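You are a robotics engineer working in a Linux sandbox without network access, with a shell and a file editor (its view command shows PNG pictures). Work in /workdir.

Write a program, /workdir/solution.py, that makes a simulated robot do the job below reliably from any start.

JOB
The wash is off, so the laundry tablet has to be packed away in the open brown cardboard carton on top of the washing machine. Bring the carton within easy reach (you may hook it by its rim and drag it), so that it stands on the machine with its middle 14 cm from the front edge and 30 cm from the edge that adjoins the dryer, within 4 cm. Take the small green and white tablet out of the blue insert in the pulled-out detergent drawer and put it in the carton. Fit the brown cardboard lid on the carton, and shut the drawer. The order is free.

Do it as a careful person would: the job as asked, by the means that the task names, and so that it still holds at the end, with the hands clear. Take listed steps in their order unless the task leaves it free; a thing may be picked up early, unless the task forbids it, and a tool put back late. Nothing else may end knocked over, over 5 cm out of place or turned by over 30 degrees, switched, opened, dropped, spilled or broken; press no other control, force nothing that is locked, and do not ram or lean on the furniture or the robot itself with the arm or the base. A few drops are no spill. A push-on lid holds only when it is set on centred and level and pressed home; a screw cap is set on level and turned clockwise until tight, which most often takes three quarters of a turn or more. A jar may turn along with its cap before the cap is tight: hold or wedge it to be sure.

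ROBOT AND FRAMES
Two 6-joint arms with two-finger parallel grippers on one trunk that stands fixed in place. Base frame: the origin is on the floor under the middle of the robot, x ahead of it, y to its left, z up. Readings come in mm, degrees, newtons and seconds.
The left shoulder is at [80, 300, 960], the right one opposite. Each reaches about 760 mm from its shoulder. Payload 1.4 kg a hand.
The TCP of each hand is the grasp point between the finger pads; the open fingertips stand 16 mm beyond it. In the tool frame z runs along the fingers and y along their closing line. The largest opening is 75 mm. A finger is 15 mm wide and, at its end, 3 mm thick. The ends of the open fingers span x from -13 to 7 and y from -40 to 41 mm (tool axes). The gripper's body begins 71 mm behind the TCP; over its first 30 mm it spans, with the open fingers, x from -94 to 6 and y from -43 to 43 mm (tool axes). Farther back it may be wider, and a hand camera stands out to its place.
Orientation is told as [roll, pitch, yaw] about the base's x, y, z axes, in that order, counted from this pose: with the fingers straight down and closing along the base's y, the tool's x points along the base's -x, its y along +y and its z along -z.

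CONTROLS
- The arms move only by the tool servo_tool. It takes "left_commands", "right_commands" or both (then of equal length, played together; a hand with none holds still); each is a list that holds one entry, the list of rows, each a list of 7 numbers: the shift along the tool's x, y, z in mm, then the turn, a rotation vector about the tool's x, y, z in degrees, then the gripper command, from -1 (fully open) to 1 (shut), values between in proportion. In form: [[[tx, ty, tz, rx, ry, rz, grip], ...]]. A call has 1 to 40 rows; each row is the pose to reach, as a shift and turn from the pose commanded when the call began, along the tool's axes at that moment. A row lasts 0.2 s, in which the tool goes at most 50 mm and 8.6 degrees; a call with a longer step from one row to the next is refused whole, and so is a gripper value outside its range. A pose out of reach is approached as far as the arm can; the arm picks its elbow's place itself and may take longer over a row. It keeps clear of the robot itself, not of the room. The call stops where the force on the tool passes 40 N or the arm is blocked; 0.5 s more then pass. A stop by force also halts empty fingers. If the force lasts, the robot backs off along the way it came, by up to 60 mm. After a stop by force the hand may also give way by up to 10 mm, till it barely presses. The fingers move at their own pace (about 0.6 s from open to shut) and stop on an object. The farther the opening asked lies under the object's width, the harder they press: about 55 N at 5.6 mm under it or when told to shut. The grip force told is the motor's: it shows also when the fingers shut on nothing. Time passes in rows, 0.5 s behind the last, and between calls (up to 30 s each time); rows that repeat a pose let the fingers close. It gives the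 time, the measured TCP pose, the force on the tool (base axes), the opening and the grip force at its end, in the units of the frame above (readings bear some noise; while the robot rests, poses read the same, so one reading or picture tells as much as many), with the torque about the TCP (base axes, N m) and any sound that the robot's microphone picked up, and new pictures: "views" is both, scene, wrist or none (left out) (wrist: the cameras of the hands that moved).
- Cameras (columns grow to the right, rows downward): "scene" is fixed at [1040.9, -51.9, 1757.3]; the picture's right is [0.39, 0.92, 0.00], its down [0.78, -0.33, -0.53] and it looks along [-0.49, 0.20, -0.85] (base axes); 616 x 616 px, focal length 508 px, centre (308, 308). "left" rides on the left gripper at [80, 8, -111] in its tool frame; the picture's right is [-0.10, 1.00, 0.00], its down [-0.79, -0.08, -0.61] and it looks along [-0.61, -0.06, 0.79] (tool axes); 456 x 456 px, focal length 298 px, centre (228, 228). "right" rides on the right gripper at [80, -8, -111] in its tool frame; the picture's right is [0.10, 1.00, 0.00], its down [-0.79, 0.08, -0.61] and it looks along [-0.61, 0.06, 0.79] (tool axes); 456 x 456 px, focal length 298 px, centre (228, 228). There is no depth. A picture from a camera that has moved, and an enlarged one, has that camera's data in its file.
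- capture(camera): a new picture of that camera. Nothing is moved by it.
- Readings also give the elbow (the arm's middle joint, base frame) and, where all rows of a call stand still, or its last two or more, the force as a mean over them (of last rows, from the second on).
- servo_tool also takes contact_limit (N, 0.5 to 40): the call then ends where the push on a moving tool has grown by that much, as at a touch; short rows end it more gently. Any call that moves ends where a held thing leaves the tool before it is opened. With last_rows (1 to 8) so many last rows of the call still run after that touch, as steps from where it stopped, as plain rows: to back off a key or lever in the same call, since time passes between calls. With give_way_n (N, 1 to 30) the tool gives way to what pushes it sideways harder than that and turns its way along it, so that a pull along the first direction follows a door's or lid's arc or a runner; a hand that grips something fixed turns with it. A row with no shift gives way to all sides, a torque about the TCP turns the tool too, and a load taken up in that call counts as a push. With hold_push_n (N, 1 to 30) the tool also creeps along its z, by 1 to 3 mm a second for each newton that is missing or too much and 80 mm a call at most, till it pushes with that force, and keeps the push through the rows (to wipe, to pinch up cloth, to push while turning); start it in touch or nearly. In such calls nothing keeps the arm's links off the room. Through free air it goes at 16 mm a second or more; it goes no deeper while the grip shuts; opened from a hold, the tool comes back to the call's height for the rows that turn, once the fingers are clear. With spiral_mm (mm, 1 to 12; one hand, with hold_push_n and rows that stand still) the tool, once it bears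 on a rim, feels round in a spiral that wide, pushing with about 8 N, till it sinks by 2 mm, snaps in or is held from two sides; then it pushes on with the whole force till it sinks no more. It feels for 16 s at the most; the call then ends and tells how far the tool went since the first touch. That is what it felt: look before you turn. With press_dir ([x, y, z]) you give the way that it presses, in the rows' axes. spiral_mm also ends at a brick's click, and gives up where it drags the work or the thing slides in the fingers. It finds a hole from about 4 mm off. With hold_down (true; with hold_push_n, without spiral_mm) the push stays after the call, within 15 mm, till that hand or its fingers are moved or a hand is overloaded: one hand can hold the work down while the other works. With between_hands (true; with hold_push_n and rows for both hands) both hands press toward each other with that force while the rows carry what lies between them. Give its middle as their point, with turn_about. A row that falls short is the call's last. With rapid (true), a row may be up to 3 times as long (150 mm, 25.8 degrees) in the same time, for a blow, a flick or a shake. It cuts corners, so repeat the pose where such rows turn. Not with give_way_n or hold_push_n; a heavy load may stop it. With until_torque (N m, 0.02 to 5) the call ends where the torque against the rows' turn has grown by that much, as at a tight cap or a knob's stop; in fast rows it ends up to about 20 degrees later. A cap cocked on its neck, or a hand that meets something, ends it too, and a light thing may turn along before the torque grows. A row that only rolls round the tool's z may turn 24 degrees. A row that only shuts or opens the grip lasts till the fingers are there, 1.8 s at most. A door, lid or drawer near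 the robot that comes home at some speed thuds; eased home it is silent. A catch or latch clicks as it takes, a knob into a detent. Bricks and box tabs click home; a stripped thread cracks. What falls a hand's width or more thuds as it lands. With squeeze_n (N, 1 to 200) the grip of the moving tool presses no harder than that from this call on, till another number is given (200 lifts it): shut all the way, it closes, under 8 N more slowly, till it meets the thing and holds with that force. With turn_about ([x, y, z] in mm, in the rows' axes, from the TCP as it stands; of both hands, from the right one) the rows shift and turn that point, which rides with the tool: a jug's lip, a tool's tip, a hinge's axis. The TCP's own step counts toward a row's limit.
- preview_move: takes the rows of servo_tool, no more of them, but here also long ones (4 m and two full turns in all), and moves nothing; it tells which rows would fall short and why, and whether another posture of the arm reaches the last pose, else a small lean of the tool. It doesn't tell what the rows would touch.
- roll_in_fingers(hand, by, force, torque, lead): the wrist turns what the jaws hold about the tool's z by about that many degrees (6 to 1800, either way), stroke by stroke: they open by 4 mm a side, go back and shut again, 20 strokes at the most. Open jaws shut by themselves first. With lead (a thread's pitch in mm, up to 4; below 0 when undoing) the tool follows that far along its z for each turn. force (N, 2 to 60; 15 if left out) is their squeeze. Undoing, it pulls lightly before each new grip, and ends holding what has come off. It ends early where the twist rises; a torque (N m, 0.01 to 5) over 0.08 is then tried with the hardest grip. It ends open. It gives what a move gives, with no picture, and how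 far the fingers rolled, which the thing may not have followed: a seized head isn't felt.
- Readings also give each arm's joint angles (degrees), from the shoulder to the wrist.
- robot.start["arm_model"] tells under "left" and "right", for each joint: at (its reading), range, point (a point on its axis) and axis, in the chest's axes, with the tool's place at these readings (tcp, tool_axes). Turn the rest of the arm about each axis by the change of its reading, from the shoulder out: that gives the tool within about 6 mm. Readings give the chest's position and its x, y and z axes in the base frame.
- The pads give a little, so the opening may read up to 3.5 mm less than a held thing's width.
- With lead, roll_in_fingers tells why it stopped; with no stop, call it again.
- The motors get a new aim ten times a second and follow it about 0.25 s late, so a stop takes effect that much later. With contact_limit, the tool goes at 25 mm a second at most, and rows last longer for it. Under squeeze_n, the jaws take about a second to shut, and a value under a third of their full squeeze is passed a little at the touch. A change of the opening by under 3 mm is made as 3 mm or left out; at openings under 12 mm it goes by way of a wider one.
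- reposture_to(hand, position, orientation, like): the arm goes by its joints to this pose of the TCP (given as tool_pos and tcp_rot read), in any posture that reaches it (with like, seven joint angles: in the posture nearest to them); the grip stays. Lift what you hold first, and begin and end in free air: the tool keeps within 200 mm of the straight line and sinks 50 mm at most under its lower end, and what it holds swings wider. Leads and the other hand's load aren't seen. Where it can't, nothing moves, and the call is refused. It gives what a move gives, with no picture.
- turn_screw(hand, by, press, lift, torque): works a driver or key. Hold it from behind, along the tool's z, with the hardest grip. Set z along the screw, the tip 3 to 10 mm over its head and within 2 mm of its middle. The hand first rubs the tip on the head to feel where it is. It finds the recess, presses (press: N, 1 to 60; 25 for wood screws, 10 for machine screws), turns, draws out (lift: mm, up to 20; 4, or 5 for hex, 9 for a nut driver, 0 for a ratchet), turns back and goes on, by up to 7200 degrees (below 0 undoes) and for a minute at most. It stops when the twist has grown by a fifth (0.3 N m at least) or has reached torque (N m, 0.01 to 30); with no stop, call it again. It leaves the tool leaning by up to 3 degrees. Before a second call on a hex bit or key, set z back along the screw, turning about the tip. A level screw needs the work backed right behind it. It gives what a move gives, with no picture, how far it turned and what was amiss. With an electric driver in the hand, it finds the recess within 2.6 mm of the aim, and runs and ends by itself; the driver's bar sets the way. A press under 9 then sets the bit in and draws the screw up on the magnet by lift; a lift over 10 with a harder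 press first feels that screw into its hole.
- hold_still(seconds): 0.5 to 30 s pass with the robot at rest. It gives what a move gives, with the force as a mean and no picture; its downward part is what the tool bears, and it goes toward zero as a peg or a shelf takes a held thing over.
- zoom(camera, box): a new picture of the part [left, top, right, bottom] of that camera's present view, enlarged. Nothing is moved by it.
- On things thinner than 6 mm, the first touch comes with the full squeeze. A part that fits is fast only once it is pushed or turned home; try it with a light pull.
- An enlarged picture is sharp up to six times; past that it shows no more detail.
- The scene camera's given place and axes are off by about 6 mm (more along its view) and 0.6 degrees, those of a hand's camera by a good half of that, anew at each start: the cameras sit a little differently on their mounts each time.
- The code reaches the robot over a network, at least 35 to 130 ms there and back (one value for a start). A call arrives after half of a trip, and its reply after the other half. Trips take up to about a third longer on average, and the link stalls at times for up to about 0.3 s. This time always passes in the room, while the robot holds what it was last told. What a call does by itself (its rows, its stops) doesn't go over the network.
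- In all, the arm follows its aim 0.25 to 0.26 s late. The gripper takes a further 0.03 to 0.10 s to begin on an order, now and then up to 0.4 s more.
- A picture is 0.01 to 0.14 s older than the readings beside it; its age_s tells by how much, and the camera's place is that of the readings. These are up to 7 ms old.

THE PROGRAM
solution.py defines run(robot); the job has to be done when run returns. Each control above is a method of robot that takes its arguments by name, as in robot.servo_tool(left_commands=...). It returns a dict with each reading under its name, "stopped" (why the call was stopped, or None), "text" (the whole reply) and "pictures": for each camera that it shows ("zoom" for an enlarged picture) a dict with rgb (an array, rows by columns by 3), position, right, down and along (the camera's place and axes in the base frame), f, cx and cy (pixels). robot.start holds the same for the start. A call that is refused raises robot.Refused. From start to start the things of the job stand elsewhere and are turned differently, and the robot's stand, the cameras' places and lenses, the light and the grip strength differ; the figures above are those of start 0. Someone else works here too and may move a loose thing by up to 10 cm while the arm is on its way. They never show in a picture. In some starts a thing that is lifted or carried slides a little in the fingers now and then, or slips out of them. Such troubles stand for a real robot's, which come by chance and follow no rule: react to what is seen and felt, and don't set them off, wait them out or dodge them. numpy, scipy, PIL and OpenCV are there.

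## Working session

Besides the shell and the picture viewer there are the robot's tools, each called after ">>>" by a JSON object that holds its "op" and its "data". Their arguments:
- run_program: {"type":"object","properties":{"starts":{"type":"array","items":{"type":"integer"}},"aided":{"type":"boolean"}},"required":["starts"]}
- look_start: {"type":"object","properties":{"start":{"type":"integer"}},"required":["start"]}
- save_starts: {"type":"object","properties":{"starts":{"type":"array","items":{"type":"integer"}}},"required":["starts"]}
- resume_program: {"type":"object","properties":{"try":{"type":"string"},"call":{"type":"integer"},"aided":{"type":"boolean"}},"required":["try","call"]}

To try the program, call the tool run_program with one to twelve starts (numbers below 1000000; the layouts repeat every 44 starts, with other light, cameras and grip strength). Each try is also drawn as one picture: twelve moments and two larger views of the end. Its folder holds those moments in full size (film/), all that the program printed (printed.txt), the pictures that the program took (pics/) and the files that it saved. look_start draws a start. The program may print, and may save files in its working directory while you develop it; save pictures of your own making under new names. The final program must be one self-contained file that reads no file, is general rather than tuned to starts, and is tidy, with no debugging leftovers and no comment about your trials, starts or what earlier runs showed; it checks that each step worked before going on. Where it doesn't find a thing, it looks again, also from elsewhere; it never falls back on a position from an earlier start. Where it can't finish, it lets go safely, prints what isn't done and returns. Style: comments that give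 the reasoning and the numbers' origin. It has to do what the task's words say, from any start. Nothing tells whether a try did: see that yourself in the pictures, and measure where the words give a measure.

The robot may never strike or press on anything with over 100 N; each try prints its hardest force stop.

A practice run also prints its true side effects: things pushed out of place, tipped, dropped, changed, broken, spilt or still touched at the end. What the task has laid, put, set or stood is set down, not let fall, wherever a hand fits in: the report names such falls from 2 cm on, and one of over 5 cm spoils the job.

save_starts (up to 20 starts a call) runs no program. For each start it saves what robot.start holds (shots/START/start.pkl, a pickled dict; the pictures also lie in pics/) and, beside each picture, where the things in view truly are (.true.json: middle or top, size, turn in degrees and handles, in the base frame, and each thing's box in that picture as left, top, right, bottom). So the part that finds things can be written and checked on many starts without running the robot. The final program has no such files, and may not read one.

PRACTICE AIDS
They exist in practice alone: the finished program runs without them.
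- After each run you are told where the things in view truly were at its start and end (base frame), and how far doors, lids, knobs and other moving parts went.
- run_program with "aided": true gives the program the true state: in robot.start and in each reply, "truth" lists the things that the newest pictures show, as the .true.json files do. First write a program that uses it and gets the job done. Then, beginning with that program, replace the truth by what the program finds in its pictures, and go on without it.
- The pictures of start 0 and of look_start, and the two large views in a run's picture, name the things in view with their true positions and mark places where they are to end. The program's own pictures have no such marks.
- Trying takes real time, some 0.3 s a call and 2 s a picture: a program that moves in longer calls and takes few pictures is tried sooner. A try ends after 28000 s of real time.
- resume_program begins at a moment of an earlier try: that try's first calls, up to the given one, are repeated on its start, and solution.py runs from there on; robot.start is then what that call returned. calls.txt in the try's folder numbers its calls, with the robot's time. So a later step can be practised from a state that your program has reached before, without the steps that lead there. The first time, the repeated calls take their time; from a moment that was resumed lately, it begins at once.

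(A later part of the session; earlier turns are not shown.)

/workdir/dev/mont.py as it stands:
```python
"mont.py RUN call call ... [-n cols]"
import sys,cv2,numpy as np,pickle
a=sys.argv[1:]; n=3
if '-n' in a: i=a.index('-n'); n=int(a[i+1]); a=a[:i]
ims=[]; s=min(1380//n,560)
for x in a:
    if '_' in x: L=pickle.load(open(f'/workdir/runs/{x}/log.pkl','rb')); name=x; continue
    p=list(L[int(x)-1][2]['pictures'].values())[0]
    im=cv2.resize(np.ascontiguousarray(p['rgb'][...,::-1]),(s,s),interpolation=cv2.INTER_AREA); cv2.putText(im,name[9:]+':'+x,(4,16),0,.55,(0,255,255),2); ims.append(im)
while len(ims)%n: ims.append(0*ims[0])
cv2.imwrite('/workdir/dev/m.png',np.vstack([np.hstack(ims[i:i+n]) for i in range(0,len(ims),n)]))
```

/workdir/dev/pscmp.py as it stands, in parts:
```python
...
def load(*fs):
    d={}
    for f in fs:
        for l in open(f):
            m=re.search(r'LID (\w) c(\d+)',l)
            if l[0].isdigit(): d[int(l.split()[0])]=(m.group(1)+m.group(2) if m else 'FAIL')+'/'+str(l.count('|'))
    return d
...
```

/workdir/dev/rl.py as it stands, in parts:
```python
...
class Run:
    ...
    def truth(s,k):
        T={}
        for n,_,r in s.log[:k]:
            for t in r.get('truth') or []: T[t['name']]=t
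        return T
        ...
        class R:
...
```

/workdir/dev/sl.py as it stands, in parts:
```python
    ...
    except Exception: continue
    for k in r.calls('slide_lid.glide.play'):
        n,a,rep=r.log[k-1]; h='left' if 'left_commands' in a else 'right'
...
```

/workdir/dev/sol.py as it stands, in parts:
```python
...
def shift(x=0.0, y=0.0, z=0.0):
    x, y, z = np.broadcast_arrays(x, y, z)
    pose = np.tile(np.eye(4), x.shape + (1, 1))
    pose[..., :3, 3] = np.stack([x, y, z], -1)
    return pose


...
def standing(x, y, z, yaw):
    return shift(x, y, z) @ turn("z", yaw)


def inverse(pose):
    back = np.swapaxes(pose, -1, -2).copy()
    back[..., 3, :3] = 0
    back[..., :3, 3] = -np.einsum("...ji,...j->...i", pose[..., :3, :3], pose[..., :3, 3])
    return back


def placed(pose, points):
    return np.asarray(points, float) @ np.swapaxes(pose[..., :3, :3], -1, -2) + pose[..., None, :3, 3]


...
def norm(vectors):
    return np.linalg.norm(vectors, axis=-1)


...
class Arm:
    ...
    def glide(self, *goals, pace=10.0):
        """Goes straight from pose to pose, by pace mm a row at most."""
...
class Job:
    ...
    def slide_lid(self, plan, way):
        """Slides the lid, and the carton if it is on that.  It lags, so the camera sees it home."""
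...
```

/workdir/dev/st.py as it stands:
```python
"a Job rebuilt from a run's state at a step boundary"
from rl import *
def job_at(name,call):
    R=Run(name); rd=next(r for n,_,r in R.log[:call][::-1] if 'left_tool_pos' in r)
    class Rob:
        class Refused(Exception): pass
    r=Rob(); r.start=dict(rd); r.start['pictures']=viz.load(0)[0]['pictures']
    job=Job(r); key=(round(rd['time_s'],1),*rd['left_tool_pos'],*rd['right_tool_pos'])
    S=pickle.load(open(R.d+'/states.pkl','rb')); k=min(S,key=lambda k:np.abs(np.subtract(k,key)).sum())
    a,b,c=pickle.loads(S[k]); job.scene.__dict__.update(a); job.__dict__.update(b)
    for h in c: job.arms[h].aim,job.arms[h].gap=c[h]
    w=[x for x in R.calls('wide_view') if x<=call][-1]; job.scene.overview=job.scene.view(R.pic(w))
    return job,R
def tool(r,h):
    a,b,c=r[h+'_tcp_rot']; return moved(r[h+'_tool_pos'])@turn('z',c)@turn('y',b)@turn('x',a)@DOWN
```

```bash
cd /workdir/dev; grep "^\[" ../runs/043_start278/notes.txt | cut -c1-200 | head -5; sed -n '/^# \[12\]/,/^# \[45/p' ../runs/043_start278/trace.txt | cut -c1-210 | sed 's/slide_lid.//; s/.glide.play//; s/pressing.//;s/visit.//' | grep -v "survey\|close_view"; grep "^\[" ../runs/043_start269/notes.txt | cut -c1-200 | sed -n 5,7p;  sed -n '/^# \[109\]/,/^# \[138/p' ../runs/043_start269/trace.txt | cut -c1-210 | sed 's/slide_lid.//; s/.glide.play//; s/pressing.//;s/visit.//' | grep -v "survey\|close_view"
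```

```text
[12] C(254,289,-23) L(16,232,-64) carton[1.0, -2.0, 0.0, 0.2] lid[2.9, 1.6, 0.5, -0.2] tablet[1.1, 2.8, 0.0, 1.0] -> slide_lid right c15 dip40 to (-20,170,-64) 0s
[29] C(254,289,-23) L(16,232,-64) carton[1.0, -1.9, 0.0, 0.2] lid[3.0, 1.6, 0.5, -0.1] tablet[1.1, 2.8, 0.0, 1.0] -> slide_lid right c15 dip40 to (-20,170,-64) 0s
[45] C(254,289,-23) L(15,232,-64) carton[0.9, -2.0, 0.0, 0.2] lid[3.0, 2.1, 0.5, 0.3] tablet[1.1, 2.7, 0.0, 1.0] -> slide_lid right c15 dip40 to (-20,170,-64) 0s
[63] C(254,289,-23) L(14,232,-64) carton[0.9, -2.1, 0.0, 0.2] lid[3.9, 3.6, 0.5, 0.1] tablet[1.1, 2.8, 0.0, 1.0] -> slide_lid right c15 dip40 to (-20,170,-64) 0s
[83] C(254,289,-23) L(15,232,-64) carton[0.9, -2.1, 0.0, 0.2] lid[3.1, 1.7, 0.5, -0.1] tablet[1.1, 2.8, 0.0, 1.0] -> slide_lid right c15 dip40 to (-20,170,-64) 0s
# [12] C(254,289,-23) L(16,232,-64) carton[1.0, -2.0, 0.0, 0.2] lid[2.9, 1.6, 0.5, -0.2] tablet[1.1, 2.8, 0.0, 1.0] -> right c15 dip40 to (-20,170,-64) 0s
13 approach.grip.play r x1 t15.2 [271.5, -376.7, 1232.8] [0.0, -59.9, -20.2] F[0.2, -0.4, -1.8] gap 0.0 42.9  
14 approach.travel.play r x21 t19.9 [685.3, -157.4, 925.9] [-0.1, -49.4, 15.9] F[-7.4, -2.0, -1.1] gap 0.0 43.3  
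16 approach.settle r x1 t20.8 [689.5, -155.2, 929.6] [-0.1, -50.7, 16.3] F[0.4, -1.3, 1.5] gap 0.0 42.9  
17 approach.settle r x1 t21.6 [688.7, -153.6, 926.8] [-0.1, -50.5, 16.4] F[8.0, 1.5, 1.6] gap 0.0 43.2  
18 approach.hand_view 
# fix lid 0.94 [0. 1. 1.]
19 reach r x4 t23.2 [686.8, -153.4, 903.7] [0.0, -50.1, 16.4] F[0.7, -0.8, 2.3] gap 0.0 43.1  
20 reach.settle r x1 t24.0 [687.4, -153.2, 901.5] [0.0, -50.2, 16.4] F[-0.3, -0.3, 2.0] gap 0.0 42.5  
21 r x6 t25.8 [695.4, -149.4, 891.4] [-0.5, -56.0, 16.8] F[7.2, 2.4, 3.9] gap 0.0 43.5  
22 r x11 t28.5 [673.5, -77.0, 891.4] [1.1, -56.0, 16.1] F[-3.1, -1.4, 2.8] gap 0.0 43.4  
24 r x4 t30.0 [666.1, -80.1, 917.3] [0.4, -49.9, 16.7] F[-7.7, -3.5, -0.9] gap 0.0 43.1  
# Setback: the finger has slipped on the lid
25 stand_back.travel.play r x23 t35.1 [271.0, -378.1, 1237.5] [-0.1, -60.6, -20.0] F[0.1, -1.4, 0.6] gap 0.0 43.3  
# [29] C(254,289,-23) L(16,232,-64) carton[1.0, -1.9, 0.0, 0.2] lid[3.0, 1.6, 0.5, -0.1] tablet[1.1, 2.8, 0.0, 1.0] -> right c15 dip40 to (-20,170,-64) 0s
30 approach.grip.play r x1 t36.9 [271.1, -378.1, 1237.5] [-0.1, -60.6, -20.0] F[0.3, -1.0, 1.6] gap 0.0 43.2  
31 approach.travel.play r x21 t41.6 [686.8, -156.7, 926.9] [0.0, -50.2, 15.8] F[-7.7, -2.1, -1.1] gap 0.0 42.8  
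33 approach.settle r x1 t42.7 [687.5, -154.4, 927.3] [-0.2, -50.2, 16.3] F[-14.1, -5.1, -2.1] gap 0.0 42.9  
34 approach.hand_view 
# fix lid 0.94 [-0.  1.  0.]
35 reach r x4 t44.3 [689.2, -152.2, 906.3] [-0.2, -50.6, 16.5] F[7.2, 0.7, 2.1] gap 0.0 43.4  
36 reach.settle r x1 t45.1 [687.5, -152.2, 900.9] [0.0, -50.0, 16.5] F[0.6, 0.7, 2.8] gap 0.0 43.1  
37 r x7 t47.0 [696.4, -150.0, 890.8] [-0.8, -57.4, 17.2] F[7.1, 1.2, 5.2] gap 0.0 42.8  
38 r x11 t49.8 [672.5, -77.9, 891.0] [1.4, -56.8, 16.1] F[-5.3, -2.8, 4.2] gap 0.0 43.5  
40 r x5 t51.5 [665.9, -80.8, 916.4] [0.6, -50.1, 16.7] F[-6.4, -3.2, -0.3] gap 0.0 43.4  
# Setback: the finger has slipped on the lid
41 stand_back.travel.play r x23 t56.6 [269.4, -375.9, 1236.8] [0.0, -60.5, -20.2] F[0.8, 1.7, 2.9] gap 0.0 43.3  
# [45] C(254,289,-23) L(15,232,-64) carton[0.9, -2.0, 0.0, 0.2] lid[3.0, 2.1, 0.5, 0.3] tablet[1.1, 2.7, 0.0, 1.0] -> right c15 dip40 to (-20,170,-64) 0s
[109] C(189,228,-6) L(-38,186,-69) carton[0.6, -0.8, 0.0, -0.1] lid[1.0, 0.4, 0.5, -0.1] -> slide_lid right c28 dip31 to (-10,144,-69) 3s
[123] C(189,228,-6) L(-38,187,-69) carton[0.6, -0.8, 0.0, -0.1] lid[1.4, 0.6, 0.5, -0.1] -> slide_lid right c31 dip31 to (-10,144,-69) 3s
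[138] C(189,227,-6) L(-38,187,-69) carton[0.3, -0.9, 0.0, -0.2] lid[1.5, 0.6, 0.5, -0.1] -> slide_lid right c31 dip31 to (-10,144,-69) 3s
# [109] C(189,228,-6) L(-38,186,-69) carton[0.6, -0.8, 0.0, -0.1] lid[1.0, 0.4, 0.5, -0.1] -> right c28 dip31 to (-10,144,-69) 3s
110 approach.grip.play r x1 t152.0 [268.6, -375.0, 1235.8] [0.3, -60.3, -20.2] F[0.5, 0.5, 1.4] gap 0.0 0.0  
111 approach.travel.play r x25 t157.6 [683.0, -96.2, 934.8] [0.9, -59.5, -6.9] F[0.4, -0.2, 1.5] gap 0.0 0.1  
113 approach.settle r x1 t158.4 [681.8, -96.8, 923.3] [0.1, -59.0, -6.3] F[-7.9, -4.1, 0.5] gap 0.0 0.1  
114 approach.hand_view 
# fix lid 0.85 [0. 1. 2.]
115 reach r x4 t160.1 [681.8, -97.2, 901.0] [0.4, -59.2, -6.6] F[0.4, 0.1, 3.5] gap 0.0 0.1  
116 r x7 t162.1 [686.2, -89.4, 889.1] [5.6, -63.8, -11.6] F[4.0, 1.7, 4.0] gap 0.0 0.2  
117 r x11 t164.9 [641.2, -76.0, 889.0] [8.0, -64.6, -14.1] F[5.7, 2.5, 3.2] gap 0.0 0.0  
119 r x4 t166.3 [627.3, -85.3, 893.4] [-2.3, -57.2, -4.7] F[-0.6, -0.3, -3.7] gap 0.0 0.1  
# Setback: the finger has slipped on the lid
120 stand_back.travel.play r x24 t171.8 [271.2, -378.7, 1236.6] [0.6, -60.7, -20.7] F[-1.0, 0.2, 1.9] gap 0.0 0.0  
# [123] C(189,228,-6) L(-38,187,-69) carton[0.6, -0.8, 0.0, -0.1] lid[1.4, 0.6, 0.5, -0.1] -> right c31 dip31 to (-10,144,-69) 3s
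124 approach.grip.play r x1 t175.9 [271.3, -378.7, 1236.6] [0.6, -60.7, -20.7] F[1.1, -0.2, 2.8] gap 0.0 0.1  
125 approach.travel.play r x23 t181.1 [688.5, -73.1, 926.6] [0.0, -58.6, -4.3] F[-7.0, -4.0, -0.9] gap 0.0 0.2  
127 approach.settle r x1 t182.0 [691.3, -73.8, 924.5] [0.2, -59.0, -4.8] F[-12.5, -6.6, -1.4] gap 0.0 0.1  
128 approach.hand_view 
# fix lid 0.97 [ 0. -0.  3.]
129 reach r x4 t183.7 [695.3, -73.4, 906.6] [1.2, -59.9, -5.8] F[6.7, 4.5, 1.4] gap 0.0 0.1  
130 reach.settle r x1 t184.4 [694.1, -74.0, 900.3] [0.5, -59.3, -5.1] F[7.3, 3.9, 2.0] gap 0.0 0.0  
131 r x7 t186.4 [699.3, -68.7, 888.7] [7.4, -65.2, -11.9] F[-3.6, -2.1, 3.4] gap 0.0 0.1  
132 r x11 t189.2 [651.6, -57.3, 888.8] [8.3, -65.3, -12.8] F[5.8, 2.4, 3.5] gap 0.0 0.2  
134 r x5 t191.1 [639.2, -66.3, 898.4] [-2.6, -57.5, -2.8] F[-6.7, -2.9, -1.5] gap 0.0 0.1  
# Setback: the finger has slipped on the lid
135 stand_back.travel.play r x25 t196.7 [270.4, -377.8, 1234.5] [0.5, -59.9, -20.8] F[0.6, -0.4, 3.1] gap 0.0 0.1  
# [138] C(189,227,-6) L(-38,187,-69) carton[0.3, -0.9, 0.0, -0.2] lid[1.5, 0.6, 0.5, -0.1] -> right c31 dip31 to (-10,144,-69) 3s
```

```bash
cd /workdir/dev; a=$(grep follow_lid ../runs/043_start278/trace.txt | cut -d' ' -f1 | head -3); b=$(grep follow_lid ../runs/043_start269/trace.txt | cut -d' ' -f1 | awk '$1>109' | head -3); python3 mont.py 043_start278 $a -n 3; cp m.png m1.png; python3 mont.py 043_start269 $b -n 3; python3 -c "
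import cv2,numpy as np
cv2.imwrite('m.png',np.vstack([cv2.imread('m1.png'),cv2.imread('m.png')]))"
```

```text
(no output)
```

View /workdir/dev/m.png

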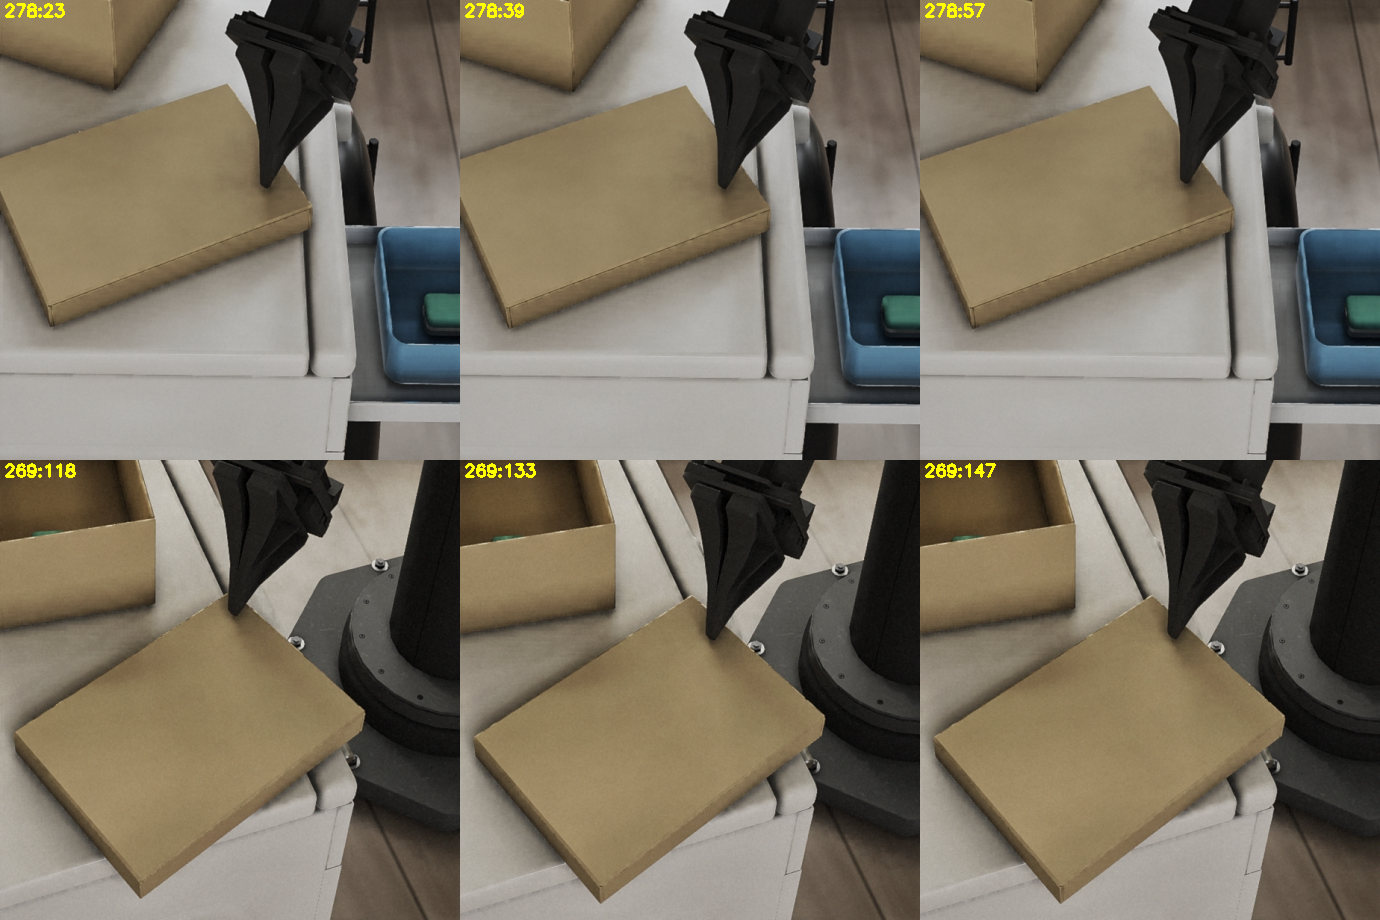

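```bash
cd /workdir/dev; cat > t46.py <<'EOF'
"slides: finger attitude against slip"
from st import *
rows=[]
for f in sorted(glob.glob('/workdir/runs/'+sys.argv[1]+'/log.pkl')):
    name=f.split('/')[-2]; R=Run(name)
    for i,l in enumerate(R.lines):
        if re.match(r'\d+ slide_lid.glide.play',l) and 'pressing.glide' in R.lines[i-1]:
            k=int(l.split()[0]); h='left' if ' l x' in l else 'right'
            a,b=tool(R.log[k-2][2],h),tool(R.log[k-1][2],h)
            try: l0,l1=(R.truth(x)['keepsake box lid'] for x in (k-1,k+1))
            except KeyError: continue
            if l0['centre'][2]>900: continue
            L0,L1=(standing(*t['centre'],t['yaw']) for t in (l0,l1))
            pa,pb=(a@shift(z=16))[:3,3],(b@shift(z=16))[:3,3]
            went=placed(L1@inverse(L0),[pa])[0]-pa; step=pb-pa
            if norm(step[:2])<15: continue
            down=-b[2,:3]; dip=np.degrees(np.arcsin(down[2])); roll=np.degrees(np.arctan2(down[1],down[0]))
            fw=b[:2,2]/norm(b[:2,2])
            rows.append((dip,roll,norm((step-went)[:2])/norm(step[:2]),fw@step[:2]/norm(step[:2]),name[1:3]+':'+name[9:],h[0]))
rows.sort(); pickle.dump(rows,open('slides.pkl','wb'))
print(len(rows))
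last=None
for r in rows:
    if (r[0]<44 or r[2]>0.3) and not ((r[4] in('43:278','43:269')) and last==r[4]): print(f"d{r[0]:.0f} r{r[1]:.0f} slip {r[2]:.2f} fw {r[3]:.1f} {r[4]}{r[5]}",end=' | ')
    last=r[4]
print(); A=np.array([r[:3] for r in rows])
for lo in range(20,80,5):
    m=(A[:,0]>=lo)&(A[:,0]<lo+5); print(lo,m.sum(),np.median(A[m,2]).round(2) if m.any() else '',(A[m,2]>0.3).sum())
EOF
OMP_NUM_THREADS=1 python3 t46.py '0[34][0-9]_*'
```

```text
110
d23 r-5 slip 1.00 fw -1.0 43:269r | d25 r-94 slip 0.04 fw -0.6 43:234r | d25 r90 slip 0.03 fw -0.4 43:269r | d25 r90 slip 0.02 fw -0.9 43:279r | d25 r-4 slip 1.00 fw -1.0 43:269r | d25 r-90 slip 0.05 fw -0.9 43:235r | d25 r90 slip 0.08 fw -0.4 34:93r | d25 r90 slip 0.04 fw -0.4 41:225r | d26 r-90 slip 0.04 fw -0.9 42:235r | d27 r-90 slip 0.04 fw 1.0 42:235r | d27 r-90 slip 0.05 fw 1.0 43:235r | d27 r-90 slip 0.04 fw 1.0 43:279r | d30 r90 slip 0.49 fw -0.5 36:137r | d32 r-0 slip 1.00 fw -0.0 43:278r | d33 r91 slip 0.29 fw -0.4 36:137r | d33 r-0 slip 1.00 fw -0.0 43:278r | d33 r91 slip 0.13 fw -0.6 34:93r | d33 r-90 slip 0.21 fw -0.4 43:234r | d34 r91 slip 0.15 fw -0.6 41:225r | d34 r-1 slip 1.00 fw 0.0 43:278r | d35 r-1 slip 1.00 fw 0.0 43:234r | d35 r-0 slip 1.00 fw 0.0 42:234r | d38 r91 slip 0.63 fw -0.6 36:137r | 
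20 15 1.0 13
25 10 0.05 2
30 18 1.0 14
35 3 1.0 3
40 0  0
45 1 0.05 0
50 0  0
55 5 0.05 0
60 2 0.05 0
65 0  0
70 24 0.04 0
75 32 0.04 0
```

```bash
cd /workdir/dev; OMP_NUM_THREADS=1 python3 t46.py '0[0-4][0-9]_*' | tail -13 | tr '\n' ';'; python3 -c "
import pickle
for r in pickle.load(open('slides.pkl','rb')):
    if 36<r[0]<66 or (r[0]<36 and r[4]<'30'): print(f'd{r[0]:.0f} r{r[1]:.0f} s{r[2]:.2f} {r[4]}',end=' | ')"; echo; grep -h "slide_lid.glide\|slide_lid.pressing.glide" ../runs/041_start225/trace.txt ../runs/043_start234/trace.txt ../runs/042_start228/trace.txt | cut -c1-190| sed 's/slide_lid.//; s/.glide.play//'
```

```text
d38 r91 s0.63 36:137 | d49 r-92 s0.05 42:234 | d58 r0 s0.05 39:213 | d58 r0 s0.05 38:213 | d59 r1 s0.06 42:233 | d59 r1 s0.05 41:224 | d59 r-1 s0.03 40:217 | d60 r-3 s0.08 43:246 | d61 r-1 s0.01 41:220 | 
20 pressing r x6 t25.9 [785.0, -261.8, 885.8] [-64.0, 1.0, 100.7] F[6.1, 0.8, 2.5] gap 0.0 46.0   lid ([876.0, -246.0, 862.0], 175.0, 0)
21 r x21 t30.7 [669.2, -88.2, 886.8] [-64.6, 0.0, 99.1] F[5.7, 1.1, 1.8] gap 0.0 44.9   lid ([768.0, -99.0, 862.0], 158.0, 0)
35 pressing r x7 t49.6 [715.4, -107.1, 888.9] [-56.0, 0.2, 107.8] F[12.1, 4.5, 1.1] gap 0.0 45.2   lid ([767.0, -99.0, 862.0], 158.0, 0)
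36 r x11 t52.5 [679.7, -83.2, 888.8] [-56.4, 1.1, 107.5] F[4.6, 1.1, 1.4] gap 0.0 45.4   lid ([738.0, -79.0, 862.0], 154.0, 0)
38 r x2 t53.7 [669.4, -75.3, 889.0] [-56.3, 1.1, 107.2] F[10.0, 2.6, 1.5] gap 0.0 45.1   lid ([729.0, -73.0, 862.0], 154.0, 0)
40 pressing r x1 t54.7 [669.9, -76.5, 888.6] [-56.3, 1.0, 107.2] F[7.3, 4.0, 1.3] gap 0.0 45.2  
20 pressing r x6 t26.1 [693.6, -150.2, 891.4] [-0.6, -55.8, 16.7] F[6.7, 1.3, 4.2] gap 0.0 39.6  
21 r x11 t28.8 [672.7, -77.4, 891.8] [0.8, -54.8, 15.7] F[-6.8, -2.2, 2.7] gap 0.0 40.0  
43 pressing r x8 t58.5 [742.4, -120.1, 885.2] [63.9, 1.9, -96.6] F[-5.8, -1.7, 5.3] gap 0.0 39.2   lid ([813.0, -199.0, 862.0], 161.0, 0)
44 r x15 t62.1 [690.8, -33.3, 885.7] [65.4, 3.7, -98.5] F[4.7, 0.8, 1.9] gap 0.0 39.5   lid ([762.0, -117.0, 862.0], 160.0, 0)
46 r x2 t63.2 [680.5, -22.2, 885.9] [65.2, 3.8, -98.4] F[5.7, 1.1, 2.5] gap 0.0 39.5   lid ([754.0, -107.0, 862.0], 160.0, 0)
48 pressing r x1 t64.1 [680.9, -22.7, 885.2] [64.4, 3.0, -98.3] F[-7.8, -4.4, 4.1] gap 0.0 39.8  
62 pressing r x7 t82.7 [702.5, -115.5, 886.0] [56.4, -0.1, -72.2] F[7.7, 1.4, 2.8] gap 0.0 39.9  
63 r x11 t85.5 [678.4, -84.0, 886.7] [56.6, 0.3, -73.5] F[7.3, 1.0, 1.7] gap 0.0 39.5   lid ([737.0, -80.0, 862.0], 160.0, 0)
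65 r x2 t86.6 [668.5, -72.5, 886.4] [56.5, 0.4, -73.7] F[5.5, -0.6, 2.9] gap 0.0 39.9   lid ([729.0, -71.0, 862.0], 158.0, 0)
67 pressing r x1 t87.5 [668.6, -73.5, 886.3] [56.4, 0.4, -73.5] F[-2.0, -0.2, 3.0] gap 0.0 40.2  
81 pressing l x3 t115.2 [419.4, 398.7, 891.8] [0.0, -12.1, -4.9] F[4.6, 0.0, 7.8] gap 0.0 0.0  
82 l x31 t121.9 [441.7, 144.8, 892.0] [0.5, -12.9, -4.8] F[-5.8, 3.4, 2.6] gap 0.0 0.0   lid ([474.0, 85.0, 862.0], -77.0, 0)
96 pressing l x4 t139.5 [461.2, 121.7, 892.4] [0.2, -12.8, -20.9] F[5.6, -1.8, 7.8] gap 0.0 0.1   lid ([474.0, 85.0, 862.0], -77.0, 0)
97 l x11 t142.3 [445.7, 155.4, 892.6] [-1.0, -17.3, -20.9] F[4.2, -3.4, 5.6] gap 0.0 0.1   lid ([459.0, 113.0, 862.0], -77.0, 0)
99 l x3 t143.6 [430.4, 180.1, 892.5] [-0.7, -17.2, -20.9] F[5.3, -4.1, 5.3] gap 0.0 0.1   lid ([444.0, 138.0, 862.0], -77.0, 0)
101 pressing l x2 t144.6 [430.9, 177.5, 892.0] [-0.2, -14.5, -20.9] F[-7.6, 1.7, 5.0] gap 0.0 0.0  Traceback (most recent call last):
  File "/workdir/dev/t46.py", line 5, in <module>
    name=f.split('/')[-2]; R=Run(name)
                             ~~~^^^^^^
  File "/workdir/dev/rl.py", line 9, in __init__
    s.d='/workdir/runs/'+name; s.log=pickle.load(open(s.d+'/log.pkl','rb')); s.lines=open(s.d+'/trace.txt').read().split('\n')
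                                                                                     ~~~~^^^^^^^^^^^^^^^^^^
FileNotFoundError: [Errno 2] No such file or directory: '/workdir/runs/005_start0/trace.txt'
```

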